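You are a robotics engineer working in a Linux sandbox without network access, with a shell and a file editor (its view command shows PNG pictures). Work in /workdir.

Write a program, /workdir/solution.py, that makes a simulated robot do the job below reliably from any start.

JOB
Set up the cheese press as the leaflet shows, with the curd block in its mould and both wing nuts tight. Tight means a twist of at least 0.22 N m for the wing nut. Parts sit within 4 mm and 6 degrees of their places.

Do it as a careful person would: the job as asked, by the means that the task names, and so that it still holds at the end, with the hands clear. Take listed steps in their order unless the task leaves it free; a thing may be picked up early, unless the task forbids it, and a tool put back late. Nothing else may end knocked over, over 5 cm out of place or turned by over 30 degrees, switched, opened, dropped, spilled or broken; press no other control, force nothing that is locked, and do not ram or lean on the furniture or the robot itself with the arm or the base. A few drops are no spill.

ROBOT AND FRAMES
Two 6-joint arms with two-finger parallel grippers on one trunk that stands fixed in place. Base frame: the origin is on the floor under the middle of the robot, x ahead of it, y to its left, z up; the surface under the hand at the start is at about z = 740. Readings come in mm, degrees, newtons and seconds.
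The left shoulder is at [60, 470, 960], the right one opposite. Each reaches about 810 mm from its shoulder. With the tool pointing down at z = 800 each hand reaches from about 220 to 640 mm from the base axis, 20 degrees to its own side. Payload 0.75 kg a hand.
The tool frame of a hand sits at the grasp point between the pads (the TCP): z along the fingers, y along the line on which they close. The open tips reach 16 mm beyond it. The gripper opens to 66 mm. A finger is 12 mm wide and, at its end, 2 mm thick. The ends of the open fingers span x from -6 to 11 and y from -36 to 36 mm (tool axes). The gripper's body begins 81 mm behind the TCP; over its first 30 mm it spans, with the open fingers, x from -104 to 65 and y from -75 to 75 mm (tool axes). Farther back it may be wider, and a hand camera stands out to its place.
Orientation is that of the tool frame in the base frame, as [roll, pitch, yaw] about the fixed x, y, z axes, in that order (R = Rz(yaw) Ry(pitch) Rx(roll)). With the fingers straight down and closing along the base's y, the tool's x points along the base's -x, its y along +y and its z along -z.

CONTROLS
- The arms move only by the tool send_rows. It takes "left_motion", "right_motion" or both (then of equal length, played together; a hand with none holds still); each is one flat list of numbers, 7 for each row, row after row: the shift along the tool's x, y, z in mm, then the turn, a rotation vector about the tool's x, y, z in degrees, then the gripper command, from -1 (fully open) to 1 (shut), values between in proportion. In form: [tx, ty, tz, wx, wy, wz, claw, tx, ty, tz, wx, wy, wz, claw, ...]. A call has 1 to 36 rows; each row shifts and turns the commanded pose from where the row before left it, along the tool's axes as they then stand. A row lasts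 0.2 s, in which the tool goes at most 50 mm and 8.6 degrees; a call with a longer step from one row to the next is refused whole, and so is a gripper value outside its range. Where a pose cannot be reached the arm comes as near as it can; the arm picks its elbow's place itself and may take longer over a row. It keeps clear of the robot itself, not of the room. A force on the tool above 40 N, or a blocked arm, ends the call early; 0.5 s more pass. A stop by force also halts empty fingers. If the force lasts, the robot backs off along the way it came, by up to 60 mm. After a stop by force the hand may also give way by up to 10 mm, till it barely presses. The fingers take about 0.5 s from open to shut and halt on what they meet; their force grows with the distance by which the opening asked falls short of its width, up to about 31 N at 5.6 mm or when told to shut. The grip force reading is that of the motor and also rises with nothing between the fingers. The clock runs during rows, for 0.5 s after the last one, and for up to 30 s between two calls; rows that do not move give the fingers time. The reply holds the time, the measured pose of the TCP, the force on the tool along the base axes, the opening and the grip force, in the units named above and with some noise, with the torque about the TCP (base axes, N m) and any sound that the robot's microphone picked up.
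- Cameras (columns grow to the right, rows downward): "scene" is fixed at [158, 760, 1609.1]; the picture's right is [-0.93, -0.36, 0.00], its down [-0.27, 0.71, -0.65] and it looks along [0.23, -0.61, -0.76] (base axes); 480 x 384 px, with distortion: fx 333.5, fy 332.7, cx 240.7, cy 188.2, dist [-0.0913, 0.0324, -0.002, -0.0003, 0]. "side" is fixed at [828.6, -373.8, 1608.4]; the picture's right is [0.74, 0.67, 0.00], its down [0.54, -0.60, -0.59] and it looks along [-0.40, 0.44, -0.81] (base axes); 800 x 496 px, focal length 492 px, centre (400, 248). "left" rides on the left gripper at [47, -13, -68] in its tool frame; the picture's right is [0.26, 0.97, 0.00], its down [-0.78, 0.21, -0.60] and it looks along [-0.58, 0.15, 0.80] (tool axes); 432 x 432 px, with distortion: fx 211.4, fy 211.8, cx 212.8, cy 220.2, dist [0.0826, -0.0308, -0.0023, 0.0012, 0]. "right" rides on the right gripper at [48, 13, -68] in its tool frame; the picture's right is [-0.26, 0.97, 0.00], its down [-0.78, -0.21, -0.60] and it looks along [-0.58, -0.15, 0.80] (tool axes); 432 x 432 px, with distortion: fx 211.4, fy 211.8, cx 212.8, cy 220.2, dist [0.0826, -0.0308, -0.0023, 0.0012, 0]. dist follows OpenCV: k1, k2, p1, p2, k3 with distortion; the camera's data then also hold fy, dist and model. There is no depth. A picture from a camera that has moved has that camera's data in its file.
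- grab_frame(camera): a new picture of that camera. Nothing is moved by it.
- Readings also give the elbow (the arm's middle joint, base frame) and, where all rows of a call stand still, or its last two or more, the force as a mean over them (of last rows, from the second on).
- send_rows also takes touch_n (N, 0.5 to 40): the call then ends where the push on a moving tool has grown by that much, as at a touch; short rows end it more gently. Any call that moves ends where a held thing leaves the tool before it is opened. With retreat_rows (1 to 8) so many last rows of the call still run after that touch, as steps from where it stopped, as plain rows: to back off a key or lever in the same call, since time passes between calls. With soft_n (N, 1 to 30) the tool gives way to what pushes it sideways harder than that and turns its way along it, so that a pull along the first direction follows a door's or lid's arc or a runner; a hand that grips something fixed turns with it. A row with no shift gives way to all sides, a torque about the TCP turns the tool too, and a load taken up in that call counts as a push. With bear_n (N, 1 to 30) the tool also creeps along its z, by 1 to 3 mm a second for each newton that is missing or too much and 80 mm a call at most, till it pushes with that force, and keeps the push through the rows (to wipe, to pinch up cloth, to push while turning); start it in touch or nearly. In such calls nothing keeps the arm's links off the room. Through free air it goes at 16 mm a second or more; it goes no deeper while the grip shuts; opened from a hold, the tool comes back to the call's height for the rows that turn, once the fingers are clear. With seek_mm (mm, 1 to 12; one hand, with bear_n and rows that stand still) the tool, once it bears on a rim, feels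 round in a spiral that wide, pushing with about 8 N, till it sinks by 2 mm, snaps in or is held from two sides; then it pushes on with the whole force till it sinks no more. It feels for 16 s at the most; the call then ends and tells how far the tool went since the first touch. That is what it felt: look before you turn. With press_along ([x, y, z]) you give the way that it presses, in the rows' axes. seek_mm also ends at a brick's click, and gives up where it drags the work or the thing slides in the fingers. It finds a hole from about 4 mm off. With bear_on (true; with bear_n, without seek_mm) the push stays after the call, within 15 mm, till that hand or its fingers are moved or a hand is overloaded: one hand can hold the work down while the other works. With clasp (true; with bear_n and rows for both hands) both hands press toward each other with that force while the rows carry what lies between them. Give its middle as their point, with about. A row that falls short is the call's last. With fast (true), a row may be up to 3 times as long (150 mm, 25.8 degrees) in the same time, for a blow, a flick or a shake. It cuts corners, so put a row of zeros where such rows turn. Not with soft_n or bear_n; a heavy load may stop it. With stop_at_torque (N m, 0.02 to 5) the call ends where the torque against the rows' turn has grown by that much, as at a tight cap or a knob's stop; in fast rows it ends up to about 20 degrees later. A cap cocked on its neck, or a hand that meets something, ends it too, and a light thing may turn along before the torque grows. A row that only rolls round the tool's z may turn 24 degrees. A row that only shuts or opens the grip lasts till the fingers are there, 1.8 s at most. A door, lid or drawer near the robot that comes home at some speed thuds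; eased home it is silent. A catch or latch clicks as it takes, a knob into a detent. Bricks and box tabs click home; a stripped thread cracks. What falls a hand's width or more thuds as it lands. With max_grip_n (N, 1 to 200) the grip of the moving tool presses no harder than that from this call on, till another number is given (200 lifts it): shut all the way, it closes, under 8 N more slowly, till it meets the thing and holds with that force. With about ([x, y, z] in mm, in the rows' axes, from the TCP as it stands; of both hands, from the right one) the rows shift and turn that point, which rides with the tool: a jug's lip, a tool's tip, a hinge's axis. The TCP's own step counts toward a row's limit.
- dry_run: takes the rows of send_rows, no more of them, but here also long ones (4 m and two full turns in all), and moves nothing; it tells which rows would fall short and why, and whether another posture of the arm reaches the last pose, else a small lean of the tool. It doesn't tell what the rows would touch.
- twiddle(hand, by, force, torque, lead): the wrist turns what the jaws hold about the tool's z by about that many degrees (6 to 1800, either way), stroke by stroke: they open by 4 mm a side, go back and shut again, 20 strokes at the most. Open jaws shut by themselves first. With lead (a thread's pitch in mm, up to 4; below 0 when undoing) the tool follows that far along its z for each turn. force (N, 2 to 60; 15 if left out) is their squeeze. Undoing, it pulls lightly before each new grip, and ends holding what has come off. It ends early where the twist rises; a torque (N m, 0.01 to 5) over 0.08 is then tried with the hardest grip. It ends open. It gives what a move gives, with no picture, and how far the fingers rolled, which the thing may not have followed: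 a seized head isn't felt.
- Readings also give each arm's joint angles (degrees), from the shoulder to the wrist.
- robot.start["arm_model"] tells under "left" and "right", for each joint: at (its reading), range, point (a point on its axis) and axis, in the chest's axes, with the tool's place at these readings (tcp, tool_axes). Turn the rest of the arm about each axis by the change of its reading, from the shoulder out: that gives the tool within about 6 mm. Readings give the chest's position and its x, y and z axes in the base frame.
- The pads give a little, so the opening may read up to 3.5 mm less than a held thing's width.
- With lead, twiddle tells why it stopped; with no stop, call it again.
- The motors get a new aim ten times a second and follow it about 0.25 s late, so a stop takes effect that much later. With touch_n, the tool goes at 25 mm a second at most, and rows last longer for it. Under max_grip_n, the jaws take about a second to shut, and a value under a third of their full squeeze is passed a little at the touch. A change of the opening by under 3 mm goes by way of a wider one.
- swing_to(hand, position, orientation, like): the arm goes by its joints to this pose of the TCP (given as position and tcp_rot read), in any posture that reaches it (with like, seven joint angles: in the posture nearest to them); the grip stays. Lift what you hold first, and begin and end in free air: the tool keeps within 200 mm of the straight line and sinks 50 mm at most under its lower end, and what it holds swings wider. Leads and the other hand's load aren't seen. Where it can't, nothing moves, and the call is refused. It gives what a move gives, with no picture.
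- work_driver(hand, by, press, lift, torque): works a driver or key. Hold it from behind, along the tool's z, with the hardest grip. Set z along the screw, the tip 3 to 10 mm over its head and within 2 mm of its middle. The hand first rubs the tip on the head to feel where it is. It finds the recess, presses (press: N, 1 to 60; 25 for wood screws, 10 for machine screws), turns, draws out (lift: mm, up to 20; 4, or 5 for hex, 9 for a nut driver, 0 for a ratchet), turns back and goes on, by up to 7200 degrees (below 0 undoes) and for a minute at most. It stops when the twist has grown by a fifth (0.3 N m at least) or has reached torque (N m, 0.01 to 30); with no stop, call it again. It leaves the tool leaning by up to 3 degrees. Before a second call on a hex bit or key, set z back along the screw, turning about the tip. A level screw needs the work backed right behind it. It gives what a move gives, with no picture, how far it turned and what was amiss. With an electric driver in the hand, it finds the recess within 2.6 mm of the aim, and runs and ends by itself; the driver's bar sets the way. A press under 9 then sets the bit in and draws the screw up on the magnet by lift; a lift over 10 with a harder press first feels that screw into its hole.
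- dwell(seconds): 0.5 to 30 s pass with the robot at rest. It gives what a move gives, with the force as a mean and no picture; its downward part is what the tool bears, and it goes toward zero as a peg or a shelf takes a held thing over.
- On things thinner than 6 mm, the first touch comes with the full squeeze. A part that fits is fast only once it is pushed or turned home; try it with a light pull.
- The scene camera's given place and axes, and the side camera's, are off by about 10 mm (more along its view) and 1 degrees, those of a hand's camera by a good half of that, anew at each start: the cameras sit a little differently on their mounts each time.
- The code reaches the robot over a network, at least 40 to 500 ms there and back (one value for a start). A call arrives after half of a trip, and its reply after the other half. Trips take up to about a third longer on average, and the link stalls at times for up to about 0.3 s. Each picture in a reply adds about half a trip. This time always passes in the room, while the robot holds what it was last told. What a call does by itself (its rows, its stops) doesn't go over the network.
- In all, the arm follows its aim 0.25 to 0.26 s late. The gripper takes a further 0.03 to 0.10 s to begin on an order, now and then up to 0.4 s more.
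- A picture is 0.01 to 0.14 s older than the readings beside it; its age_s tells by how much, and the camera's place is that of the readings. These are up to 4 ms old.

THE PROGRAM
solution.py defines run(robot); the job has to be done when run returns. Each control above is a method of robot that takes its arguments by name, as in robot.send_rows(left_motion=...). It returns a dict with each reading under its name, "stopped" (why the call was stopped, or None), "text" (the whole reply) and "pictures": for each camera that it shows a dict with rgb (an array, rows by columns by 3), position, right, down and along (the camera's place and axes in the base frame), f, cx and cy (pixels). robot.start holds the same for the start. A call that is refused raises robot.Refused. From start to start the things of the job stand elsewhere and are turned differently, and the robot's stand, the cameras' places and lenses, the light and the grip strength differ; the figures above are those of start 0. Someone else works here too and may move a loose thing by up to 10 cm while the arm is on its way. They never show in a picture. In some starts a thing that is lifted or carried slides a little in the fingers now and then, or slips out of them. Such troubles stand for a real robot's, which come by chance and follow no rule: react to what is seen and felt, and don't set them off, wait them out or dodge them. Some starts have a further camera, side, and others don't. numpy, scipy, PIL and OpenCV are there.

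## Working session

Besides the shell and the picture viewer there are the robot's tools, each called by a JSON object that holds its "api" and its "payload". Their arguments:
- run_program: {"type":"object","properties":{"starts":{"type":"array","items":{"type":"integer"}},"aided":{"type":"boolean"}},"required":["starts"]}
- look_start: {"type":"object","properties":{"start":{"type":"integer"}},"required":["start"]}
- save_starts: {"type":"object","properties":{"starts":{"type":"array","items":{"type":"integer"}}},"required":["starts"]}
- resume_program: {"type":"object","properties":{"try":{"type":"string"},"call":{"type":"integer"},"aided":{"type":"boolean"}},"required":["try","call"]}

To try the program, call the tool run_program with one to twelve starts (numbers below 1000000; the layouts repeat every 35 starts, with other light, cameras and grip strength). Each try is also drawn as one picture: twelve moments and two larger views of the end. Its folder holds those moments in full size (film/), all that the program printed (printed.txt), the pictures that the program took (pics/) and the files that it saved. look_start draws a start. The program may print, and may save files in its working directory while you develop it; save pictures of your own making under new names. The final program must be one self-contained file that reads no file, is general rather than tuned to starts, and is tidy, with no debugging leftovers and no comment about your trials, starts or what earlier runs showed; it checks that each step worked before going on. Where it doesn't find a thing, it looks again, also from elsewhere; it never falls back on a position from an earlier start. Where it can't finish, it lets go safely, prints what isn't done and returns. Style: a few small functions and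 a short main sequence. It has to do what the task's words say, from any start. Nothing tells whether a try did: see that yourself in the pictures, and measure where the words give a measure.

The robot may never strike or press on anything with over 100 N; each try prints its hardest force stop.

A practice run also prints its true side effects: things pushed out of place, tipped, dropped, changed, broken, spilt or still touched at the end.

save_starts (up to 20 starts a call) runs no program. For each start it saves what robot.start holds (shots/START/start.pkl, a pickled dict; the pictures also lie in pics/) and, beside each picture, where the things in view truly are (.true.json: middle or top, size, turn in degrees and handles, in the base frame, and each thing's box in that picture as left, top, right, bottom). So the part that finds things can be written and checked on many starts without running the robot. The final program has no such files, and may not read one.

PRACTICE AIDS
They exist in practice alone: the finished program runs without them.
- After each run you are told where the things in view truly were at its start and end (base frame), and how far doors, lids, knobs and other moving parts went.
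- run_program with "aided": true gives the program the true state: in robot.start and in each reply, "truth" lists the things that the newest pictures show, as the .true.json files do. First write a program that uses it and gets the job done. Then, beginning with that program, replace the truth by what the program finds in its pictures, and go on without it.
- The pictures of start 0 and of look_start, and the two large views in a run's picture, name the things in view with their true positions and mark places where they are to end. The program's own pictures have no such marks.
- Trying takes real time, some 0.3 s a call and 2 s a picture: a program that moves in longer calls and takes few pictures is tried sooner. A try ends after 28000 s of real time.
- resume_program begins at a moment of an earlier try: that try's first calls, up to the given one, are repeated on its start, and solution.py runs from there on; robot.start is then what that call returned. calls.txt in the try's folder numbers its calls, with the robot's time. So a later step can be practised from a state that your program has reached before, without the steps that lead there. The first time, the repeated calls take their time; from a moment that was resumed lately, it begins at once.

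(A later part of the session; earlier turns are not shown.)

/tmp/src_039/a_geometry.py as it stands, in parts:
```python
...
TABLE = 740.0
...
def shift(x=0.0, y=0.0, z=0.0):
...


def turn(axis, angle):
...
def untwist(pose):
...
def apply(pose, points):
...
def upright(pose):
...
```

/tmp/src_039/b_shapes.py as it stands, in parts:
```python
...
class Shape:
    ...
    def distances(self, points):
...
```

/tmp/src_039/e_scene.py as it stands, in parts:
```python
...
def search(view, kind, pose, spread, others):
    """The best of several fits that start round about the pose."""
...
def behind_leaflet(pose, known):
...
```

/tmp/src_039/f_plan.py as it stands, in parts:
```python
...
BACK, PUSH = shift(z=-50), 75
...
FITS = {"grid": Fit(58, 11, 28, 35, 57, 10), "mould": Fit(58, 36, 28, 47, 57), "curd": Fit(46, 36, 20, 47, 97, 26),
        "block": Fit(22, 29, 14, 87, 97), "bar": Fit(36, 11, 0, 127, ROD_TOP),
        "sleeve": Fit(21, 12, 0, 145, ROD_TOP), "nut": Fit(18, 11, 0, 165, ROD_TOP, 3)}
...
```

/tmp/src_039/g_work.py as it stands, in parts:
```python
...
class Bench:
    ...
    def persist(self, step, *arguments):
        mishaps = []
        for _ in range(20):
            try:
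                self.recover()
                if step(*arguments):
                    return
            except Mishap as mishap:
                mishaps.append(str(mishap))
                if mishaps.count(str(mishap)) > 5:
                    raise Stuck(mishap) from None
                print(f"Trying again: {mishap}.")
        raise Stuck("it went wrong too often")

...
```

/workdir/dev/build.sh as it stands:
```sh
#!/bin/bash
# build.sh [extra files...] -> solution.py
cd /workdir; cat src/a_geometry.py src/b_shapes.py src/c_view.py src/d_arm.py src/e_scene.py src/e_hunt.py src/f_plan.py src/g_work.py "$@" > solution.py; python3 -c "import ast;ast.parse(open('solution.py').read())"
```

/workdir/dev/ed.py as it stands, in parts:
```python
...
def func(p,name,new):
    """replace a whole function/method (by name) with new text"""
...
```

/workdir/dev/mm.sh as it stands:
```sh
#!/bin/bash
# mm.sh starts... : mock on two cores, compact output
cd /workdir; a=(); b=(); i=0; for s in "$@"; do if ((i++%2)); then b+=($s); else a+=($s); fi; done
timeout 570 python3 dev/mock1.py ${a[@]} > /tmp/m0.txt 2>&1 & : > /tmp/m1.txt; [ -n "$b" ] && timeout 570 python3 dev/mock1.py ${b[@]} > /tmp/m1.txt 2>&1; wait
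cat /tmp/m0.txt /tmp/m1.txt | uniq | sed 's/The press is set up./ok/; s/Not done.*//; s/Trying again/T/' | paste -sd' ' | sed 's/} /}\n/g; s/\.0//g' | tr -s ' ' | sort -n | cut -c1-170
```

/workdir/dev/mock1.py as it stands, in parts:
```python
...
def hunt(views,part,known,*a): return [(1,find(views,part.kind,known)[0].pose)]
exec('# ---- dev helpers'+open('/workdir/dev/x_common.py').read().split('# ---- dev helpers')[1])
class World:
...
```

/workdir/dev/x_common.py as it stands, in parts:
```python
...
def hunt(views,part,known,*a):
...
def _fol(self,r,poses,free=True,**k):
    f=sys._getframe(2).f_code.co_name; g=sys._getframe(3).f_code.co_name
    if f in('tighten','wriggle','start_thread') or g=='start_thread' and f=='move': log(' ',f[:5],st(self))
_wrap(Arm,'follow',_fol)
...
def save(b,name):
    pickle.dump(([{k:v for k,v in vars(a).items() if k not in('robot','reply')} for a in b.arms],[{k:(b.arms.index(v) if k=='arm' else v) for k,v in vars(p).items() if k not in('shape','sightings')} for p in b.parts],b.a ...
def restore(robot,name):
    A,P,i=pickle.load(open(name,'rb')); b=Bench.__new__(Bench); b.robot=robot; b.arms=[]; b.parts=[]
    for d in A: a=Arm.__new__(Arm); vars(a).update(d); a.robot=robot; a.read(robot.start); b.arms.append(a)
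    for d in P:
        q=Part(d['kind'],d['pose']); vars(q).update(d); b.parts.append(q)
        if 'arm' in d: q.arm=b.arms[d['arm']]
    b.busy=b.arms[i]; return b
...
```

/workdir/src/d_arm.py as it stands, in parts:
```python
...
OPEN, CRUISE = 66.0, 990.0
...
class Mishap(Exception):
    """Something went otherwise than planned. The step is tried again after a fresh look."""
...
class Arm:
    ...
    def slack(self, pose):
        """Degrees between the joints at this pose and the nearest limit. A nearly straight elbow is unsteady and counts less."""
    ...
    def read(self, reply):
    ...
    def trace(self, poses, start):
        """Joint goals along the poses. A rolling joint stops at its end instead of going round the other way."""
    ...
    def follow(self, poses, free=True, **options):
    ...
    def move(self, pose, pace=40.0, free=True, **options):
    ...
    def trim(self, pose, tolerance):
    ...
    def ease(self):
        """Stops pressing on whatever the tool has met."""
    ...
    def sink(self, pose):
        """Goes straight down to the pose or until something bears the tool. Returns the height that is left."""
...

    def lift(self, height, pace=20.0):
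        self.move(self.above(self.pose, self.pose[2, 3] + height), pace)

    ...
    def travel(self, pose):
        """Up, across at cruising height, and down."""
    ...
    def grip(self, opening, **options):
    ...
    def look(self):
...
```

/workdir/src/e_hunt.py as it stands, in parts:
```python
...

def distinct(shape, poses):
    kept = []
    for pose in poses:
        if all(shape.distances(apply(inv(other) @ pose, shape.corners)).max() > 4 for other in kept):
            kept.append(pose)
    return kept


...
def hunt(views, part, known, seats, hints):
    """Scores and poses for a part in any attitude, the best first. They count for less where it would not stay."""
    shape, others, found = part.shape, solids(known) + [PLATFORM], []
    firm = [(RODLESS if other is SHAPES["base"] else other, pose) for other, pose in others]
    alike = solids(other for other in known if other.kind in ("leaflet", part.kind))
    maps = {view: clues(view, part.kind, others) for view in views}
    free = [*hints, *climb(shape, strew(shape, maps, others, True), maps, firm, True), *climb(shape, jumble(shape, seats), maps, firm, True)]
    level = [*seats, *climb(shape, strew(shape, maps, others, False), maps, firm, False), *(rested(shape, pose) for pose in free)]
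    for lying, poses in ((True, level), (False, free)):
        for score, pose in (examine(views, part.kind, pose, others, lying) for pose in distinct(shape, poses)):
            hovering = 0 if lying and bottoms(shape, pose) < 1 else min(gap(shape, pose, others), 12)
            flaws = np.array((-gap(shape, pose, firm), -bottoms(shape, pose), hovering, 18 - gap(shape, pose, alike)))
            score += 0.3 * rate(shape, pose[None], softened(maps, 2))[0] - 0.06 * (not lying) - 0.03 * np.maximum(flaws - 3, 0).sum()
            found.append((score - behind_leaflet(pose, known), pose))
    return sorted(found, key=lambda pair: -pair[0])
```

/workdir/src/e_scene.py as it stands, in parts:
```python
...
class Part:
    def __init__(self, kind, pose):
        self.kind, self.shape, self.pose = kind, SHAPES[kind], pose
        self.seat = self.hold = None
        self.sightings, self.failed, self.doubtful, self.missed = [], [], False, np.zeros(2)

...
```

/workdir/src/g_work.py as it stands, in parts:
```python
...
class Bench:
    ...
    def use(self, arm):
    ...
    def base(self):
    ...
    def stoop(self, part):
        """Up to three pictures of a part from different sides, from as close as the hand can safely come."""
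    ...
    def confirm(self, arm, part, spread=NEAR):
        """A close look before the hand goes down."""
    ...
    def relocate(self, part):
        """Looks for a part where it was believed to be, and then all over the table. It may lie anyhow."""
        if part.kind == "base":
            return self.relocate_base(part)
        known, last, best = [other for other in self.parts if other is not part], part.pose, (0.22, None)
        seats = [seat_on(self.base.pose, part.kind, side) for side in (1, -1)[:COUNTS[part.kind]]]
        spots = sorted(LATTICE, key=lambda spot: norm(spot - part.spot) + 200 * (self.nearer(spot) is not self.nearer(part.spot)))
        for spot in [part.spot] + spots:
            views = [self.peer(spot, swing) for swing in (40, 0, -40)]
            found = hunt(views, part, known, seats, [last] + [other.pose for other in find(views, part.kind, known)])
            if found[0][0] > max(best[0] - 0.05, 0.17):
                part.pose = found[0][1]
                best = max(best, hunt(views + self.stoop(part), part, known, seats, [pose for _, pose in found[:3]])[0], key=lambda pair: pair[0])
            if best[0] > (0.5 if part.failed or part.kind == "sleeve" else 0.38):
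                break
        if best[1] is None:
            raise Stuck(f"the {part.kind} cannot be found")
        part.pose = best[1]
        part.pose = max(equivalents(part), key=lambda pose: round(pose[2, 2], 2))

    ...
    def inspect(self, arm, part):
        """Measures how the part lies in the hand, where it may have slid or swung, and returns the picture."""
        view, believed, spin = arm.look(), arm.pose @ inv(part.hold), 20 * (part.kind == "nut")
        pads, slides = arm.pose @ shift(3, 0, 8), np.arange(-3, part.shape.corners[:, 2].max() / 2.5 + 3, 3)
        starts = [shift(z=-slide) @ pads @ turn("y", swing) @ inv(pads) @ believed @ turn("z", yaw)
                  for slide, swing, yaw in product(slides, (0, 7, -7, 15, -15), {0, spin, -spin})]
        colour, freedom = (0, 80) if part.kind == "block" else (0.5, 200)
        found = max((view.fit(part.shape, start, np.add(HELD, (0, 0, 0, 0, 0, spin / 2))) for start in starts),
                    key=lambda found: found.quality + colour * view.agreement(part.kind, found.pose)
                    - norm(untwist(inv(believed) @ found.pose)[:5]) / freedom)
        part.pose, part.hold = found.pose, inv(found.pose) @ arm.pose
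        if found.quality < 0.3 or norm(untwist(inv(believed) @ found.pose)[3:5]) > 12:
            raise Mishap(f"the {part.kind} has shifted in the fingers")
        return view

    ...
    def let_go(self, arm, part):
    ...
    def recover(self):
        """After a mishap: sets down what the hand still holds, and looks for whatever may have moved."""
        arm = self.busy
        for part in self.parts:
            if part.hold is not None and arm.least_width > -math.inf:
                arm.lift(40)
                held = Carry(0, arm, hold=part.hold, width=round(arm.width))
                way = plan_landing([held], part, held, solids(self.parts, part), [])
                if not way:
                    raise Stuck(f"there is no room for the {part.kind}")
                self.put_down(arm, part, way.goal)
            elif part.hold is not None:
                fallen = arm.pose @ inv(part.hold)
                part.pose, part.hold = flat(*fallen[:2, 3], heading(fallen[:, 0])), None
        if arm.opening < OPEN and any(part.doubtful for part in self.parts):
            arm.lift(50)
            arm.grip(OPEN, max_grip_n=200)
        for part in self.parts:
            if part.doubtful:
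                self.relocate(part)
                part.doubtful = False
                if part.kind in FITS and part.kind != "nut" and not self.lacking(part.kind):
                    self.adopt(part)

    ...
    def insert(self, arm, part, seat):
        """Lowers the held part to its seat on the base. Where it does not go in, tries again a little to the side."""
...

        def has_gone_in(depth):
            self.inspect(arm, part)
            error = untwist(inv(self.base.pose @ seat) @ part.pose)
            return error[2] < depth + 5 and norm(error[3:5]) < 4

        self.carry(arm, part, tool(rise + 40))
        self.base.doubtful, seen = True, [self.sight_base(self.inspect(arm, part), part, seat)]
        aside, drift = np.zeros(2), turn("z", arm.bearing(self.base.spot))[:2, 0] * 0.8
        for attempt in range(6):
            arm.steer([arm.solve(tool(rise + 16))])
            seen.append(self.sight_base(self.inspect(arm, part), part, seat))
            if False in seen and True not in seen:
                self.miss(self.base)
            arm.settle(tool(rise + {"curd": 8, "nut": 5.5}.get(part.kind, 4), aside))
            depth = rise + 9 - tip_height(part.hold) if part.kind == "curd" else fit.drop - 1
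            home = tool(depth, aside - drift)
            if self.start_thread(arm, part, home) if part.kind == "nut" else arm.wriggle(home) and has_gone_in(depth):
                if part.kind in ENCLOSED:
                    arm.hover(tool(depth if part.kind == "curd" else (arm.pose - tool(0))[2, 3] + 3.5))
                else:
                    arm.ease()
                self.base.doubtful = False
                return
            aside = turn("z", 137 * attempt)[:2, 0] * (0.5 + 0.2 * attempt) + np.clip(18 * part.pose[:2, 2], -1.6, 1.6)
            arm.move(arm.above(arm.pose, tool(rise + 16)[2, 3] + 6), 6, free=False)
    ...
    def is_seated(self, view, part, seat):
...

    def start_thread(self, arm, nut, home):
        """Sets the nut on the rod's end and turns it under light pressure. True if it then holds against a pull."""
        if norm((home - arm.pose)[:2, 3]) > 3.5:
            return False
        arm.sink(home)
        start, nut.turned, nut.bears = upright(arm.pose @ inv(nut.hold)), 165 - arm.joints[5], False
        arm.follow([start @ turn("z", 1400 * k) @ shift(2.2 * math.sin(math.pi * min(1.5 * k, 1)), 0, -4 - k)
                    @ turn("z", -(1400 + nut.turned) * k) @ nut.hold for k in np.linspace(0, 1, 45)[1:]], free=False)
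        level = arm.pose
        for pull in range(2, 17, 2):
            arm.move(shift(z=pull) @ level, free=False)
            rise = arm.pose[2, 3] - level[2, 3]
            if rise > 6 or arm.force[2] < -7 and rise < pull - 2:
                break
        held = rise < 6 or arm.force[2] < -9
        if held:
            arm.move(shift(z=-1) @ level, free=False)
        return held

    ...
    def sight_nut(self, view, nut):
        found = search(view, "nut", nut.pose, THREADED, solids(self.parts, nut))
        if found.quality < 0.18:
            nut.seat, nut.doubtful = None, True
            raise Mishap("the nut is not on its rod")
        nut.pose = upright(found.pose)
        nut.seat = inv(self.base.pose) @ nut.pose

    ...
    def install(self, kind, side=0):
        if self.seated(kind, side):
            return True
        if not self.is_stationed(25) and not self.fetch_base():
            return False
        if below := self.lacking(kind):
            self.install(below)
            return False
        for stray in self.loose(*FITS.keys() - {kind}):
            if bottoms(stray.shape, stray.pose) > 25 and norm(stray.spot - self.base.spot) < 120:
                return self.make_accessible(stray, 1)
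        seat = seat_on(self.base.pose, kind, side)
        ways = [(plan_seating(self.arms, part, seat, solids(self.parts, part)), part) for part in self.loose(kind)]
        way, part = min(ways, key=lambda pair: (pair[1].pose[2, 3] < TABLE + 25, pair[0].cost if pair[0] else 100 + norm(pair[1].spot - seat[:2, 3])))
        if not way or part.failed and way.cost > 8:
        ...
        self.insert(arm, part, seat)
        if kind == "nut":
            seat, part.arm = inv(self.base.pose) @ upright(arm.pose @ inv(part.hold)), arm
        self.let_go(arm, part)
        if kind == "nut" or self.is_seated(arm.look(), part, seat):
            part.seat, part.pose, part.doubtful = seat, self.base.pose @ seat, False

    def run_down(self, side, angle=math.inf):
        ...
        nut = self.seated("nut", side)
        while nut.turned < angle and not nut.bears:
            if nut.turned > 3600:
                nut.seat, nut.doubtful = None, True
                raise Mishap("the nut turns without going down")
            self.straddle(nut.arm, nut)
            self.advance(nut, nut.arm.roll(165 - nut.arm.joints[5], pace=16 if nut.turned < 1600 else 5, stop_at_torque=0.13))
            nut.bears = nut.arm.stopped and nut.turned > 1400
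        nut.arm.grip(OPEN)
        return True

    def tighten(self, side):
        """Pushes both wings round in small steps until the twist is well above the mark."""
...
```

```bash
cd /workdir; python3 - <<'E'
import re,glob,numpy as np
n=0;tot=0
for f in sorted(glob.glob('runs/04*/trace.txt')):
    L=open(f).read().split('\n')
    for i,l in enumerate(L):
        m=re.search(r'pick (\w+)\(.*?\) ([LR]\d+)',l)
        if m:
            blk=[]
            for x in L[i+1:i+8]:
                if re.search(r'insert|put_down|pick|persist|relocate',x): break
                blk.append(x)
            s=[x for x in blk if 'sunk' in x]; tot+=1
            if len(s)==2 and int(s[1].split()[0])-int(s[0].split()[0])>2:
                n+=1; print(f[5:17],m.group(1),m.group(2),' '.join(s[0].split()),'=>',int(s[1].split()[0])-int(s[0].split()[0]),' '.join(s[1].split()[2:]),'TRIMFAIL' if any('trimmed' in x for x in blk) else '',*[x.split('Mishap')[1] for x in blk if '!!' in x])
print(n,tot)
E
cat dev/i1.py
```

```text
040_start17/ grid L20 227 sunk [3.1 0.7 0.9] F [-3.4 1.8 3.2] => 12 [-3.1 -1.8 1.3] F [-6.2 3.8 12.6] 
040_start17/ curd L10 322 sunk [-3.5 3.5 0.6] F [0.8 0.0 1.6] => 7 [-1.2 -0.5 0.7] F [4.8 0.5 -0.9] 
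040_start17/ bar R30 459 sunk [1.1 0.3 0.3] F [-1.3 -0.9 1.6] => 4 [-0.4 -0.8 0.2] F [-1.8 -0.7 3.1] 
040_start17/ nut R0 580 sunk [1.3 1.9 0.2] F [-1.7 -0.5 2.1] => 7 [-0.1 -4.3 0.3] F [-0.7 0.1 1.0] 
040_start17/ nut R0 663 sunk [2.4 -0.4 0.9] F [-2.6 -0.6 0.2] => 6 [-7.1 1.9 0.6] F [0.0 0.9 0.9] 
040_start21/ nut L20 61 sunk [2.2 -1.4 0.6] F [-0.1 0.1 1.9] => 4 [1.6 -1.0 0.3] F [-5.5 3.7 3.7] 
040_start21/ grid L20 207 sunk [2.9 1.2 0.9] F [-10.3 3.6 10.8] => 10 [-1.0 -1.1 1.4] F [-5.1 2.3 12.9] 
040_start21/ bar R10 345 sunk [2.3 -2.2 -0.1] F [-2.4 -0.6 0.7] => 7 [-1.0 1.2 -0.8] F [4.0 1.9 0.6] 
040_start21/ sleeve R0 392 sunk [1.7 2.4 0.1] F [-3.0 -0.6 2.0] => 6 [-2.0 -5.0 -2.4] F [1.0 0.3 0.8] 
040_start21/ nut R0 473 sunk [-2.0 -4.6 0.8] F [-1.2 -1.5 0.8] => 8 [-2.3 -0.6 0.6] F [-2.5 -0.8 0.5] TRIMFAIL
040_start21/ nut L0 562 sunk [-1.2 1.9 -0.6] F [-0.6 0.1 1.8] => 5 [-0.9 0.1 -1.2] F [-0.8 -0.2 -0.9] 
040_start22/ block R0 38 sunk [2.4 -1.8 0.8] F [0.0 0.3 1.1] => 5 [-4.0 4.5 0.9] F [-2.7 -4.8 0.7] 
040_start22/ nut R0 456 sunk [2.0 -0.9 0.0] F [-2.1 -1.4 0.6] => 5 [-5.4 1.7 1.0] F [0.8 0.2 1.3] 
040_start22/ nut L0 539 sunk [-2.3 -0.3 0.1] F [1.2 0.1 1.4] => 3 [-0.4 0.7 -2.0] F [-1.8 1.2 -1.1] 
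040_start48/ mould L10 152 sunk [-1.8 -2.6 -0.0] F [-0.2 -0.3 1.3] => 5 [1.9 0.3 0.1] F [-1.8 0.9 1.9] 
040_start48/ curd L10 182 sunk [-3.1 0.2 -1.2] F [-1.8 -0.4 2.3] => 3 [-0.4 -0.9 -0.6] F [2.2 -0.3 -0.1] 
040_start48/ sleeve R0 294 sunk [0.7 -2.8 -1.3] F [-1.5 0.1 1.4] => 4 [0.9 1.1 -0.9] F [3.5 1.7 0.0] 
040_start48/ nut L40 362 sunk [2.0 -2.4 -0.1] F [-6.8 5.4 1.9] => 3 [0.8 -1.2 -4.4] F [-1.5 -0.1 0.0] 
040_start48/ nut R20 384 sunk [2.3 -1.2 -1.8] F [-7.2 -5.7 3.5] => 4 [1.6 -0.6 -1.8] F [-3.5 -4.2 1.4] 
040_start48/ nut R0 411 sunk [1.8 -2.3 0.1] F [-0.4 -0.5 2.0] => 3 [1.0 -0.8 -1.4] F [0.0 0.2 -0.5] 
040_start48/ nut R0 539 sunk [-2.9 0.3 -0.6] F [-0.6 -0.3 1.6] => 6 [-1.9 -0.7 -1.1] F [-2.2 0.5 0.2] 
040_start51/ grid L20 244 sunk [1.3 2.8 0.5] F [-1.4 0.1 0.8] => 5 [-0.2 -3.2 0.3] F [-3.9 1.2 3.5] 
040_start51/ bar R10 468 sunk [2.8 -1.5 0.9] F [-2.2 -1.2 1.5] => 5 [-6.2 3.8 -0.3] F [2.5 1.1 0.4] 
040_start51/ sleeve R0 509 sunk [-2.2 -0.4 0.9] F [-1.1 -0.6 2.2] => 5 [0.4 -0.2 -0.7] F [0.2 1.1 -0.2] 
040_start51/ sleeve R0 549 sunk [-3.0 -3.1 -0.7] F [-1.0 -0.3 1.5] => 6 [-0.6 0.2 -1.2] F [0.6 1.0 -0.6] 
040_start51/ nut L0 669 sunk [3.4 -2.0 -0.2] F [-0.1 0.5 1.1] => 8 [-6.6 5.7 -1.8] F [1.5 -0.6 1.1]   the nut was not caught 
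040_start53/ curd L30 40 sunk [1.6 -2.0 0.9] F [-2.2 2.6 1.6] => 5 [-1.1 -0.3 -3.6] F [1.5 -0.8 -0.9] 
040_start53/ grid L20 195 sunk [2.1 -0.5 1.7] F [-7.2 4.2 9.8] => 12 [-1.3 0.8 1.1] F [1.1 1.7 12.8] 
040_start53/ grid L20 241 sunk [0.4 0.4 1.7] F [-13.2 9.7 25.5] => 7 [-1.0 1.3 1.2] F [-10.4 8.6 26.7] 
041_start106 mould L10 238 sunk [1.2 2.2 -0.0] F [-0.1 0.2 1.2] => 4 [-0.4 -0.3 0.2] F [-1.2 1.1 0.6] 
041_start106 bar R0 338 sunk [1.9 1.9 -0.7] F [-2.6 -0.3 1.2] => 4 [1.2 1.1 -1.0] F [-3.8 -2.0 0.5] 
041_start106 sleeve R20 414 sunk [1.7 -1.9 0.8] F [-1.2 -0.4 1.7] => 4 [0.7 0.3 -1.9] F [4.8 2.3 -0.9] 
041_start106 nut R0 525 sunk [-1.0 -2.2 0.9] F [0.5 0.2 2.0] => 6 [-0.8 -0.6 -1.3] F [-0.3 -0.8 0.0] 
041_start108 bar R0 340 sunk [-1.7 3.4 0.8] F [-0.2 -0.6 2.1] => 4 [-0.9 0.1 0.6] F [4.6 0.5 -1.5] 
041_start108 nut R0 449 sunk [2.3 1.4 0.3] F [-1.8 -1.1 1.2] => 10 [0.5 -0.3 -0.0] F [0.5 0.4 2.1] 
041_start108 nut R0 586 sunk [1.6 2.7 0.5] F [-2.2 -0.7 1.8] => 8 [-2.0 -5.4 0.6] F [0.9 1.0 6.2] 
041_start110 block R0 51 sunk [-2.9 -0.1 0.7] F [-1.5 -1.7 1.6] => 5 [-1.1 -0.9 -0.4] F [0.7 1.2 0.1] 
041_start110 nut L10 111 sunk [0.3 -2.7 0.6] F [-6.0 4.8 0.9] => 7 [-1.4 -0.9 0.2] F [-5.0 1.0 2.7]   the arm was held up 
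041_start110 mould L10 246 sunk [-3.1 -1.2 0.3] F [-0.5 0.3 0.6] => 6 [5.5 1.0 0.5] F [-3.7 0.5 0.4] 
041_start110 curd L10 282 sunk [-2.6 0.6 -2.4] F [-5.3 0.8 1.5] => 3 [-1.1 0.6 -2.6] F [-1.6 0.1 -0.1] 
041_start110 block R0 336 sunk [0.8 3.2 -0.9] F [1.0 -0.2 1.6] => 4 [-0.4 -0.4 -2.4] F [-1.3 -0.5 -0.7] 
041_start110 sleeve L0 437 sunk [1.9 -1.2 0.6] F [-1.6 0.9 1.7] => 6 [-5.3 2.3 0.2] F [0.3 0.2 2.2] 
041_start110 nut R0 472 sunk [0.2 2.1 -0.5] F [0.7 0.0 2.7] => 4 [0.1 0.6 -1.8] F [-1.1 -0.4 -0.9] 
041_start111 mould L10 206 sunk [-0.1 1.6 -0.1] F [-2.2 1.3 1.3] => 3 [1.0 0.6 -1.5] F [1.7 -0.7 -1.9] 
041_start111 curd L10 257 sunk [-3.1 -0.9 0.9] F [0.5 -0.5 0.5] => 8 [-0.9 0.9 -0.9] F [1.2 0.4 -0.4] 
041_start111 sleeve R0 449 sunk [5.2 2.1 0.8] F [-0.9 -0.5 1.6] => 10 [4.1 1.5 0.5] F [-0.2 0.3 1.7] TRIMFAIL
041_start111 sleeve R0 497 sunk [4.5 0.9 0.2] F [-0.5 -0.6 2.8] => 10 [-0.1 0.3 -0.4] F [-1.0 1.1 1.1] TRIMFAIL
041_start111 nut R0 687 sunk [-1.2 -1.7 -0.2] F [-1.1 -0.5 1.3] => 6 [1.6 2.8 -0.9] F [-9.4 -6.2 3.5] 
041_start113 mould L10 156 sunk [-2.1 0.8 0.2] F [0.6 -0.6 1.3] => 3 [-0.1 1.2 -0.1] F [-2.1 0.5 -0.4] 
041_start113 curd L0 182 sunk [-2.8 0.0 0.6] F [-2.1 0.3 1.1] => 4 [-0.3 -0.0 0.7] F [2.4 -1.1 -1.6] 
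041_start114 bar R0 298 sunk [-2.8 1.2 0.9] F [-1.5 0.3 2.1] => 8 [6.4 -3.4 -0.3] F [-1.6 0.7 1.7] 
041_start114 sleeve R30 373 sunk [0.2 2.2 -0.8] F [-1.8 -1.3 2.0] => 3 [-0.8 -0.2 -1.2] F [-3.9 -4.0 0.5] 
041_start114 nut R0 413 sunk [-1.4 2.5 0.5] F [0.4 -0.4 1.1] => 4 [-0.0 0.3 -0.7] F [-0.4 -0.2 0.1] 
041_start115 grid L20 127 sunk [4.3 1.5 0.8] F [-8.2 1.6 7.5] => 7 [-3.0 -1.6 0.2] F [0.5 0.4 4.4]   the part has left the fingers 
041_start115 mould L10 189 sunk [-0.3 2.6 0.4] F [1.4 0.1 2.3] => 4 [-1.7 0.2 0.2] F [1.2 -0.7 -1.2] 
041_start115 block R0 260 sunk [-1.3 -1.7 0.2] F [0.2 0.4 2.8] => 3 [0.4 0.3 -0.2] F [0.7 -0.5 0.5] 
041_start115 bar R40 290 sunk [4.0 -1.0 0.7] F [-3.4 -2.7 1.8] => 8 [2.7 -1.0 0.2] F [4.4 -0.8 4.3] TRIMFAIL
041_start115 sleeve R30 394 sunk [0.0 3.6 0.4] F [-7.4 -4.1 1.4] => 7 [-0.5 -0.4 -0.3] F [-6.6 -2.8 3.3]   the arm was held up 
041_start115 sleeve R50 437 sunk [0.7 -0.8 1.9] F [-13.2 -7.1 19.1] => 5 [1.0 -0.5 2.1] F [-10.1 -6.4 14.9] 
041_start115 nut R0 499 sunk [-1.4 -2.7 0.3] F [-3.0 -1.0 1.5] => 5 [-0.8 5.9 -0.0] F [2.2 0.0 0.9] 
041_start115 nut R0 595 sunk [2.4 1.1 1.0] F [-1.2 -0.6 1.6] => 8 [-6.4 -2.4 0.4] F [-1.2 -1.4 0.8] 
041_start116 mould L0 38 sunk [-2.2 -1.5 -0.5] F [0.0 0.1 1.3] => 4 [-0.6 0.4 -1.0] F [-1.9 1.1 0.1] 
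041_start116 mould L10 199 sunk [-0.3 -2.9 0.5] F [0.1 0.2 1.6] => 3 [0.2 -0.8 -1.3] F [-0.2 1.2 -0.2] 
041_start116 sleeve R0 332 sunk [2.1 -2.0 0.9] F [-1.2 0.4 3.1] => 9 [-6.7 4.7 -1.2] F [0.7 0.2 2.1] 
041_start116 sleeve R0 372 sunk [5.2 1.1 0.9] F [-1.2 -0.9 0.6] => 9 [-0.6 -2.0 -0.9] F [1.9 0.5 0.9] TRIMFAIL
041_start116 nut R0 417 sunk [3.1 -0.4 -1.1] F [-2.3 -0.2 2.6] => 7 [-4.9 -0.4 -1.4] F [4.3 0.2 4.1] 
041_start116 nut R0 512 sunk [4.6 1.6 -0.4] F [-0.7 -0.7 1.4] => 7 [1.8 0.8 -0.7] F [-2.0 -0.6 -0.6] 
041_start119 grid L20 173 sunk [3.2 0.2 1.0] F [-9.7 3.7 10.6] => 11 [-1.0 -0.6 1.5] F [-4.0 2.5 13.0] 
041_start119 block R0 280 sunk [-2.5 0.3 0.4] F [-1.9 -0.2 1.1] => 4 [-1.5 -0.7 -1.4] F [0.1 -0.5 -0.6] 
041_start119 bar R0 326 sunk [-3.5 -2.4 -2.2] F [-7.5 -3.7 2.2] => 3 [-1.0 -1.2 -1.5] F [0.7 0.4 -0.5] 
041_start120 block R10 37 sunk [-1.1 -2.6 -0.9] F [0.0 -1.0 1.8] => 4 [-0.6 -1.8 -2.1] F [0.2 0.4 -0.2] 
041_start120 mould L10 174 sunk [1.6 -2.2 -0.1] F [0.4 -0.2 2.3] => 8 [1.1 -2.4 -0.8] F [0.1 -0.3 0.3] TRIMFAIL
041_start120 curd L10 210 sunk [-2.4 0.0 -0.3] F [-5.4 -0.2 1.2] => 4 [-0.1 -1.3 -2.1] F [3.6 -0.1 -1.0] 
041_start120 bar R0 287 sunk [2.0 -1.3 -1.0] F [-4.4 -3.0 0.5] => 3 [-0.4 -1.2 -0.9] F [-5.6 -1.6 0.8] 
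041_start120 sleeve R0 329 sunk [1.6 -1.5 0.3] F [-0.9 -0.2 1.5] => 8 [-2.1 0.7 -0.2] F [0.3 -0.3 1.9] 
041_start120 sleeve R0 367 sunk [5.0 2.6 0.4] F [-0.2 0.5 1.5] => 10 [-0.6 0.7 -0.6] F [0.0 0.5 1.3] TRIMFAIL
041_start120 nut R0 416 sunk [3.4 -0.7 0.9] F [0.2 0.4 1.6] => 8 [-5.4 1.5 0.4] F [0.4 0.1 1.8] 
041_start120 nut R10 595 sunk [-2.6 -1.3 -2.5] F [-1.0 0.0 0.5] => 4 [-0.6 0.2 -2.5] F [1.2 1.4 0.6]   the part has left the fingers 
041_start125 bar R0 43 sunk [-2.5 0.7 -0.7] F [-0.9 -0.9 0.5] => 4 [-0.3 -1.4 -0.3] F [1.7 1.9 -0.6] 
041_start125 mould L0 99 sunk [0.3 2.9 -0.3] F [0.0 -0.3 1.2] => 4 [-0.8 1.8 -1.8] F [0.4 -0.2 -0.5] 
041_start125 curd L10 338 sunk [-0.9 -1.8 -0.7] F [0.1 0.4 1.6] => 4 [0.0 -1.3 -1.4] F [0.6 -0.7 0.8] 
041_start125 curd L10 388 sunk [-0.5 3.1 -1.5] F [0.4 -0.3 0.4] => 5 [-1.1 1.1 -2.3] F [-0.3 2.0 -0.7] 
041_start125 block R20 428 sunk [-2.1 -0.9 -2.3] F [-7.6 -4.0 1.3] => 3 [-1.2 0.2 -5.4] F [7.7 3.4 1.3] 
041_start128 mould L10 140 sunk [1.3 3.2 0.9] F [0.5 -0.7 2.2] => 4 [0.8 0.9 0.7] F [2.8 -2.1 -1.6] 
041_start128 block R0 213 sunk [-2.4 -0.3 -0.3] F [0.3 -0.5 0.8] => 5 [0.2 -1.6 -0.8] F [-0.4 -0.2 1.0] 
041_start128 bar R0 270 sunk [-2.8 1.0 -0.3] F [-1.9 -0.1 1.1] => 6 [5.6 -4.0 0.3] F [-2.3 0.6 1.6] 
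041_start128 sleeve R15 311 sunk [3.6 1.9 -0.2] F [-0.3 0.1 1.0] => 4 [1.3 -0.2 -3.6] F [-0.6 -0.1 -0.6] 
041_start128 sleeve R15 349 sunk [0.3 3.1 -2.0] F [-0.9 -1.1 0.7] => 7 [-1.5 0.5 -3.4] F [-0.8 2.6 2.2]   the arm was held up 
88 230
# replay all held-part inspections with the present code: i1.py kind(s) runs...
import sys,os; os.environ['OMP_NUM_THREADS']='1'; sys.path.insert(0,'/workdir/dev')
from dv import *
import re
load('d_arm','e_scene','e_hunt','f_plan','g_work',g=globals())
MID=dict(base=87.5,grid=6,mould=25,curd=20,block=20,bar=9,sleeve=10,nut=12)
def cases(runs):
    out=[]
    for f in sorted(sum((glob.glob(f'/workdir/runs/{r}*/views.seq') for r in runs),[])):
        r=f.split('/')[-2].replace('_start','_'); c=f'/tmp/held_{r}.pkl'
        if not os.path.exists(c):
            V=getviews(r); S=sorted(glob.glob(f.replace('views.seq','state_*.pkl')),key=lambda s:int(s.split('_')[-1][:-4])); A=pickle.load(open(S[-1],'rb'))[0]; C=[]; cur=None
            for l in open(f.replace('views.seq','trace.txt')):
                w=l.split()
                if len(w)>1 and w[1]=='insert': cur=[]; C.append(cur)
                if len(w)>1 and w[1]=='held' and cur is not None and int(w[0]) in V:
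                    n=int(w[0]); d=V[n]; ch=np.array(re.search(r'\[(.*?)\]',l)[1].split(),float); k,p=[it for it in d['items'] if it[0]!='base'][0]
                    base=[it[1] for m in sorted(V) if m<=n for it in V[m]['items'] if it[0]=='base'][-1]
                    cur.append(dict(r=r,n=n,view=d,kind=k,old=p,believed=p@inv(twist(ch)),base=base,mount=A[d['side']=='right']['mount']))
            pickle.dump([x for x in C if x],open(c,'wb'))
        out+=pickle.load(open(c,'rb'))
    return out
def error(c,pose):
    T=[t for k,t in c['view']['truth'] if k==c['kind']]; B=[t for k,t in c['view']['truth'] if k=='base']
    if not T or not B: return None
    mid=apply(pose,(0,0,MID[c['kind']])); t=min(T,key=lambda t:norm(t['centre']-mid)); b=B[0]
    yaw=min((b['yaw']+d for d in(0,180)),key=lambda y:abs((y-heading(c['base'][:,0])+180)%360-180))
    return np.r_[apply(inv(c['base']),mid)-apply(inv(flat(*b['centre'][:2],yaw)),t['centre']),tilt(pose[:,2])-t['tilt']]
class FakeArm: pass
def mkview(d): v=View(d); v.pose=d['pose']; v.blind=d['blind'].astype(np.float32); return v
def replay(seq):
    b=Bench.__new__(Bench); kind=seq[0]['kind']; part=Part(kind,None); res=[]
    for i,c in enumerate(seq):
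        v=mkview(c['view']); a=FakeArm(); a.look=lambda:v; a.pose=v.pose@inv(c['mount']); order=['grid','mould','curd','block','bar']
        b.parts=[Part('base',c['base'])]+[Part(k,seat_on(c['base'],k,0)) for k in order[:order.index(kind) if kind in order else 5]]+[part]
        for p in b.parts[1:-1]: p.seat=inv(c['base'])@p.pose
        if i==0: part.hold=inv(c['believed'])@a.pose
        q=[]; f0=View.fit
        def f1(*a,**k): r=f0(*a,**k); q.append(r); return r
        View.fit=f1
        try: b.inspect(a,part); m=''
        except Mishap: m='MISHAP'
        View.fit=f0; res.append((c,error(c,c['old']),error(c,part.pose),max([s.quality for s in q if s.pose is part.pose]+[0]),m,part.pose))
        if m: break
    return res
if __name__=='__main__':
    from multiprocessing import Pool
    kinds=sys.argv[1].split(','); C=[s for s in cases(sys.argv[2:]) if s[0]['kind'] in kinds]
    def job(i): return [(c['r'],c['n'],c['kind'],*x) for c,*x in replay(C[i])]
    R=sum(Pool(2).map(job,range(len(C))),[]); pickle.dump(R,open('/tmp/i1.pkl','wb'))
    for k in kinds:
        X=[x for x in R if x[2]==k and x[3] is not None]; O,N=np.array([x[3] for x in X]),np.array([x[4] for x in X])
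        print(k,len(X),'rms old',np.sqrt((O**2).mean(0)),'new',np.sqrt((N**2).mean(0)),'q',np.percentile([x[5] for x in X],(0,5,50)))
        for x in X:
            if x[6] or max(abs(x[3]).max(),abs(x[4]).max())>3: print('  ',x[0],x[1],x[3].round(1),x[4].round(1),'q%.2f'%x[5],x[6])
```

```bash
cd /workdir; rm -rf /tmp/src_041; cp -r src /tmp/src_041; python3 - <<'E'
import sys; sys.path.insert(0,'/workdir/dev'); from ed import *
func('g_work','pick','''
    def reach(self, arm, part, tool):
        """Brings the open fingers round a part."""
        arm.move(tool @ shift(z=-27))
        arm.trim(tool @ shift(z=-27), 1.5)
        arm.move(tool @ shift(z=-8), 6)
        if arm.sink(tool) > 4.5:
            raise Mishap(f"the fingers do not get round the {part.kind}")
        arm.ease()
        sag = arm.sag.copy()
        if abs(arm.force[2]) < 5:
            arm.trim(tool, 2)
            if arm.pose[2, 3] > tool[2, 3] + 2.5:
                arm.sink(tool)
                arm.trim(tool, 2)
        arm.sag = sag  # the fingertips may have dragged on the table

    def pick(self, part, way):
        """Takes a part as planned, after a close look."""
        arm, part.pose = self.use(way.arm), way.source
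        arm.opening = way.opening
        arm.travel(way.source @ way.approach @ BACK)
        self.confirm(arm, part)
        tool = part.pose @ way.approach
        if arm.slack(tool) < 0:
            part.doubtful = False
            raise Mishap(f"the {part.kind} is too far for this grip")
        part.failed.append(way.width)
        self.reach(arm, part, tool)
        hold = way.hold @ shift(*(inv(tool) @ arm.pose)[:3, 3] * (1, 0, 1))
        arm.grip(0, max_grip_n=12 if part.kind == "curd" else 200)
        width = min(way.width, FITS[part.kind].width)
        if not max(width - 3.5, 1.5) < arm.width < way.width + 3:
            arm.grip(way.opening)
            raise Mishap(f"the {part.kind} was not caught")
        part.hold, part.failed, arm.least_width = hold, [], max(width - 5, 1.5)
        if part.kind == "nut" and part.pose[2, 3] > TABLE + 155 and not part.upset and arm.tug():
            self.leave_nut(arm, part)
            raise Mishap("the nut is on its thread already")
        arm.lift(30, 12)
''')
func('g_work','start_thread','''
    def start_thread(self, arm, nut, home):
        """Sets the nut on the rod's end and turns it under light pressure. True if it then holds against a pull."""
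        if norm((home - arm.pose)[:2, 3]) > 3.5:
            return False
        arm.sink(home)
        start, nut.turned, nut.bears = upright(arm.pose @ inv(nut.hold)), 165 - arm.joints[5], False
        arm.follow([start @ turn("z", 1400 * k) @ shift(2.2 * math.sin(math.pi * min(1.5 * k, 1)), 0, -4 - k)
                    @ turn("z", -(1400 + nut.turned) * k) @ nut.hold for k in np.linspace(0, 1, 45)[1:]], free=False)
        return arm.tug()

    def leave_nut(self, arm, nut):
        """Lets go of a nut that has taken the thread."""
        nut.seat, nut.arm, nut.doubtful = inv(self.base.pose) @ upright(arm.pose @ inv(nut.hold)), arm, False
        self.let_go(arm, nut)
        nut.pose = self.base.pose @ nut.seat
''')
sub('d_arm','''    def lift(self, height''','''    def tug(self):
        """Pulls gently upward. True if what the fingers hold stays fast."""
        level = self.pose
        for pull in range(2, 17, 2):
            self.move(shift(z=pull) @ level, free=False)
            rise = self.pose[2, 3] - level[2, 3]
            if rise > 6 or self.force[2] < -7 and rise < pull - 2:
                break
        fast = rise < 6 or self.force[2] < -9
        if fast:
            self.move(shift(z=-1) @ level, free=False)
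        return fast

    def lift(self, height''')
sub('g_work','''        if kind == "nut":
            seat, part.arm = inv(self.base.pose) @ upright(arm.pose @ inv(part.hold)), arm
        self.let_go(arm, part)
        if kind == "nut" or self.is_seated(arm.look(), part, seat):
''','''        if kind == "nut":
            return self.leave_nut(arm, part)
        self.let_go(arm, part)
        if self.is_seated(arm.look(), part, seat):
''',
'''        while nut.turned < angle and not nut.bears:
            if nut.turned > 3600:
                nut.seat, nut.doubtful = None, True
                raise Mishap("the nut turns without going down")
''','''        for _ in range(20):
            if nut.turned > angle or nut.bears:
                nut.arm.grip(OPEN)
                return True
''',
'''        nut.arm.grip(OPEN)
        return True

    def tighten''','''        nut.seat, nut.doubtful = None, True
        raise Mishap("the nut does not go down")

    def tighten''',
'''            arm.lift(50)
            arm.grip(OPEN, max_grip_n=200)
''','''            arm.grip(max(arm.opening, min(arm.width + 11, OPEN) * (arm.opening == 0)), max_grip_n=200)
            arm.lift(50)
            arm.grip(OPEN)
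''',
'(0, 7, -7, 15, -15)','(0, 7, -7, 15, -15, 28, -28)',
'''        part.pose, part.hold = found.pose, inv(found.pose) @ arm.pose
''','''        part.pose, part.hold, part.clarity = found.pose, inv(found.pose) @ arm.pose, found.quality
''',
'''            self.inspect(arm, part)
            error = untwist(inv(self.base.pose @ seat) @ part.pose)
            return error[2] < depth + 5 and norm(error[3:5]) < 4
''','''            clarity = part.clarity * (part.kind == "curd")
            self.inspect(arm, part)
            error = untwist(inv(self.base.pose @ seat) @ part.pose)
            return error[2] < depth + 5 and norm(error[3:5]) < 4 and part.clarity > 0.68 * clarity
''',
'[:2, 0] * 0.8','[:2, 0] * (-1.2 if part.kind == "curd" else 0.8)',
'''                best = max(best, hunt(views + self.stoop(part), part, known, seats, [pose for _, pose in found[:3]])[0], key=lambda pair: pair[0])
''','''                found = hunt(views + self.stoop(part), part, known, seats, [last] + [pose for _, pose in found[:3]])
                best = max(best, found[0], key=lambda pair: pair[0])
''')
sub('e_scene','''        self.seat = self.hold = None
''','''        self.seat = self.hold = self.arm = None
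        self.clarity, self.turned, self.bears = 0.0, 0.0, False
''')
sub('e_hunt','''The best first. They count''','''The best first. They count''') if 0 else None
sub('e_hunt','''They count for less where it would not stay."""''','''They count for less where it would not stay, and for more at the first hint."""''',
'''            found.append((score - behind_leaflet(pose, known), pose))''',
'''            found.append((score + 0.06 * is_like(shape, pose, hints[0]) - behind_leaflet(pose, known), pose))''',
'''def distinct(shape, poses):
    kept = []
    for pose in poses:
        if all(shape.distances(apply(inv(other) @ pose, shape.corners)).max() > 4 for other in kept):
''','''def is_like(shape, pose, other):
    return shape.distances(apply(inv(other) @ pose, shape.corners)).max() < 4


def distinct(shape, poses):
    kept = []
    for pose in poses:
        if not any(is_like(shape, pose, other) for other in kept):
''')
sub('/workdir/dev/x_common.py',"(b.arms.index(v) if k=='arm' else v)","(b.arms.index(v) if k=='arm' and v else v)","if 'arm' in d: q.arm","if d.get('arm') is not None: q.arm","g=='start_thread' and f=='move'","g=='tug' and f=='move'")
E
grep -n "arm.grip(max(arm.opening" -B3 -A4 src/g_work.py; dev/build.sh; timeout 560 python3 dev/i1.py curd,block,mould,grid,bar 039 040 041
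```

```text
256-                fallen = arm.pose @ inv(part.hold)
257-                part.pose, part.hold = flat(*fallen[:2, 3], heading(fallen[:, 0])), None
258-        if arm.opening < OPEN and any(part.doubtful for part in self.parts):
259:            arm.grip(max(arm.opening, min(arm.width + 11, OPEN) * (arm.opening == 0)), max_grip_n=200)
260-            arm.lift(50)
261-            arm.grip(OPEN)
262-        for part in self.parts:
263-            if part.doubtful:
curd 84 rms old [1.55 0.71 1.63 4.17] new [1.07 0.71 0.98 1.01] q [0.3  0.46 0.57]
   039_33 288 [-1.1  0.5 -1.9 -1.3] [-0.7  1.1 -0.3  0.6] q0.46 MISHAP
   039_34 267 [-1.9 -0.8  1.  -5.5] [ 1.3 -0.1 -0.8  3.5] q0.33 MISHAP
   039_34 311 [ -7.4   0.6   8.3 -26.2] [-0.3  0.5 -2.3 -0.5] q0.37 MISHAP
   041_108 281 [-3.3 -1.  -1.5 -1.3] [-3.4 -1.  -1.6 -1.4] q0.36 
   041_113 202 [ -7.2   0.7   8.9 -25.9] [ 1.5  0.4 -1.6 -0.4] q0.53 MISHAP
   041_125 358 [-0.9  1.3  1.9 -4.4] [-0.9  1.3  1.9 -4.3] q0.30 MISHAP
block 74 rms old [1.17 0.57 0.91 1.31] new [1.18 0.57 0.91 1.33] q [0.43 0.44 0.52]
   039_32 280 [-0.7 -0.2  1.2  0.4] [-1.3  0.1 -3.3  1.6] q0.46 
   039_32 358 [0.4 0.2 1.1 2.9] [0.3 0.2 1.3 3.2] q0.70 
   039_34 377 [-5.1  0.7  0.6 -0.2] [-5.1  0.7  0.7 -0.2] q0.57 
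   039_34 379 [-4.9  0.9 -0.1 -0.8] [-4.9  0.9 -0.  -0.8] q0.59 
   039_34 407 [-3.6  0.8  0.1 -0.9] [-3.5  0.8  0.1 -1. ] q0.59 
   039_34 424 [-3.2  0.9  0.5  1.8] [-3.2  0.9  0.5  1.9] q0.67 
   041_125 435 [-0.2  1.  -0.3  3.1] [ 0.5  1.  -1.2  3. ] q0.48 
mould 74 rms old [0.51 0.47 0.72 0.4 ] new [0.51 0.47 0.71 0.4 ] q [0.52 0.55 0.64]
   041_119 216 [0.1 0.1 3.2 0.2] [0.1 0.1 3.2 0.2] q0.68 
   041_119 218 [1.1 0.5 3.1 0.3] [1.2 0.5 3.1 0.3] q0.69 
grid 74 rms old [0.86 0.4  1.16 0.54] new [0.86 0.4  1.15 0.55] q [0.66 0.69 0.76]
bar 72 rms old [ 1.23  0.51  0.72 36.61] new [ 1.26  0.51  0.72 36.61] q [0.82 0.94 1.  ]
   040_17 490 [ 4.7  0.3 -1.  -0.2] [ 4.9  0.3 -1.  -0.2] q0.94 
   041_125 473 [  -0.8    0.    -1.  -179.4] [  -0.8    0.    -1.1 -179.5] q1.00 
   041_125 475 [  -0.3    0.1   -0.3 -178.7] [  -0.3    0.1   -0.3 -178.7] q1.00 
   041_125 497 [  -1.5    0.1   -1.1 -179.8] [  -1.4    0.1   -1.1 -179.8] q0.96 
```

```bash
cd /workdir; python3 - <<'E'
import sys; sys.path.insert(0,'/workdir/dev'); from ed import *
sub('g_work','arm.grip(max(arm.opening, min(arm.width + 11, OPEN) * (arm.opening == 0)), max_grip_n=200)','arm.grip(arm.opening or min(arm.width + 11, OPEN), max_grip_n=200)')
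E
dev/build.sh; dev/mm.sh 0 7 13 19; ls dev; grep -l "restore(" dev/*.py; cat dev/x_lie.py
```

```text
0 T: the arm was held up. T: the arm was held up. Gave up: the arm was held up. calls 53 sim 65 cpu 1 picks 1 tows 0 pulls 0 {'limit [50 -50 0 0 130 -150]': 49, 'limit [5
7 T: the arm was held up. T: the arm was held up. Gave up: the arm was held up. calls 53 sim 59 cpu 1 picks 1 tows 0 pulls 0 {'limit [-30 -40 0 0 120 -60]': 47, 'limit [-
13 T: the arm was held up. T: the arm was held up. Gave up: the arm was held up. calls 53 sim 67 cpu 1 picks 1 tows 0 pulls 0 {'limit [50 -40 0 0 120 -170]': 47, 'limit [
19 T: the arm was held up. T: the arm was held up. Gave up: the arm was held up. calls 53 sim 60 cpu 1 picks 1 tows 0 pulls 0 {'limit [-20 -50 0 0 120 -40]': 50, 'limit [
b1.py
basefit.pkl
basefit2.pkl
build.sh
c1.py
c2.py
c3.py
crop.py
d_arm0.py
dv.py
e1.py
e2.py
e3.py
e4.py
e5.py
e6.py
e7.py
ed.py
errs.py
ev.py
g1.py
g2.py
g3.py
h1.py
h2.py
h3.py
h4.py
h5.py
h6.py
h7.py
h8.py
ht.py
hunt0.py
hunt1.py
i1.py
k1.py
kin0.py
lib0.py
m1.py
mm.sh
mock0.py
mock1.py
montage.py
mount.pkl
mount2.pkl
n1.py
n2.py
n3.py
n4.py
obs0.pkl
p1.py
p2.py
p3.py
p4.py
pics.py
pl.py
r1.py
r2.py
r3.py
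s1.py
s2.py
sv12.pkl
sv16.pkl
sv18.pkl
sv19.pkl
sv20.pkl
sv29.pkl
sv4.pkl
sv7.pkl
t1.py
t2.py
t3.py
t4.py
t5.py
t6.py
t7.py
t8.py
truth.py
u1.py
u2.py
u3.py
u4.py
vis0.py
vm.py
vw.py
x_common.py
x_drop.py
x_lie.py
x_nut.py
x_servo.py
x_strip.py
x_t.py
x_tight.py
x_trim.py
dev/c1.py
dev/e7.py
dev/x_common.py
dev/x_t.py
dev/x_tight.py

# ---- dev: lay nuts and a sleeve on their sides first
CALL_CAP=1700
def topple(b,part,g):
    way=plan_shift(b.arms,part,plan_taker(b.arms,part,STATION,1),solids(b.parts,part),[(SHAPES['base'],STATION)])
    if not way or way.width!=FITS[part.kind].width: return True
    b.pick(part,way); arm=way.arm; opts=[]
    for k in range(300):
        pose=flat(*way.goal[:2,3]+g.normal(size=2)*15,g.uniform(0,360),TABLE+g.uniform(26,40))@turn('x',g.uniform(55,62)); tool=pose@part.hold
        if arm.slack(tool)>6 and arm.slack(shift(z=60)@tool)>4 and tip_height(tool,40)>TABLE+3 and gap(hand(40),tool,solids(b.parts,part)+[PLATFORM])>12 and apply(tool,hand(40).corners)[:,2].min()>TABLE+4: opts.append(tool)
    if not opts: b.put_down(arm,part,way.goal); return True
    tool=opts[0]; b.carry(arm,part,shift(z=40)@tool); arm.move(tool,10); log('TOPPLE',part.kind,desc(tool@inv(part.hold)))
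    part.pose,part.hold,arm.least_width=arm.pose@inv(part.hold),None,-math.inf
    arm.grip(OPEN,max_grip_n=200); arm.lift(80); return True
_fetch=Bench.install; _done=[]
def install(self,kind,side=0):
    if kind=='sleeve' and not _done:
        _done.append(1); g=np.random.default_rng(int(self.robot.start['pictures']['scene']['rgb'].sum()))
        for p in self.loose('nut'): self.persist(topple,self,p,g)
        self.recover()
    return _fetch(self,kind,side)
Bench.install=install
```

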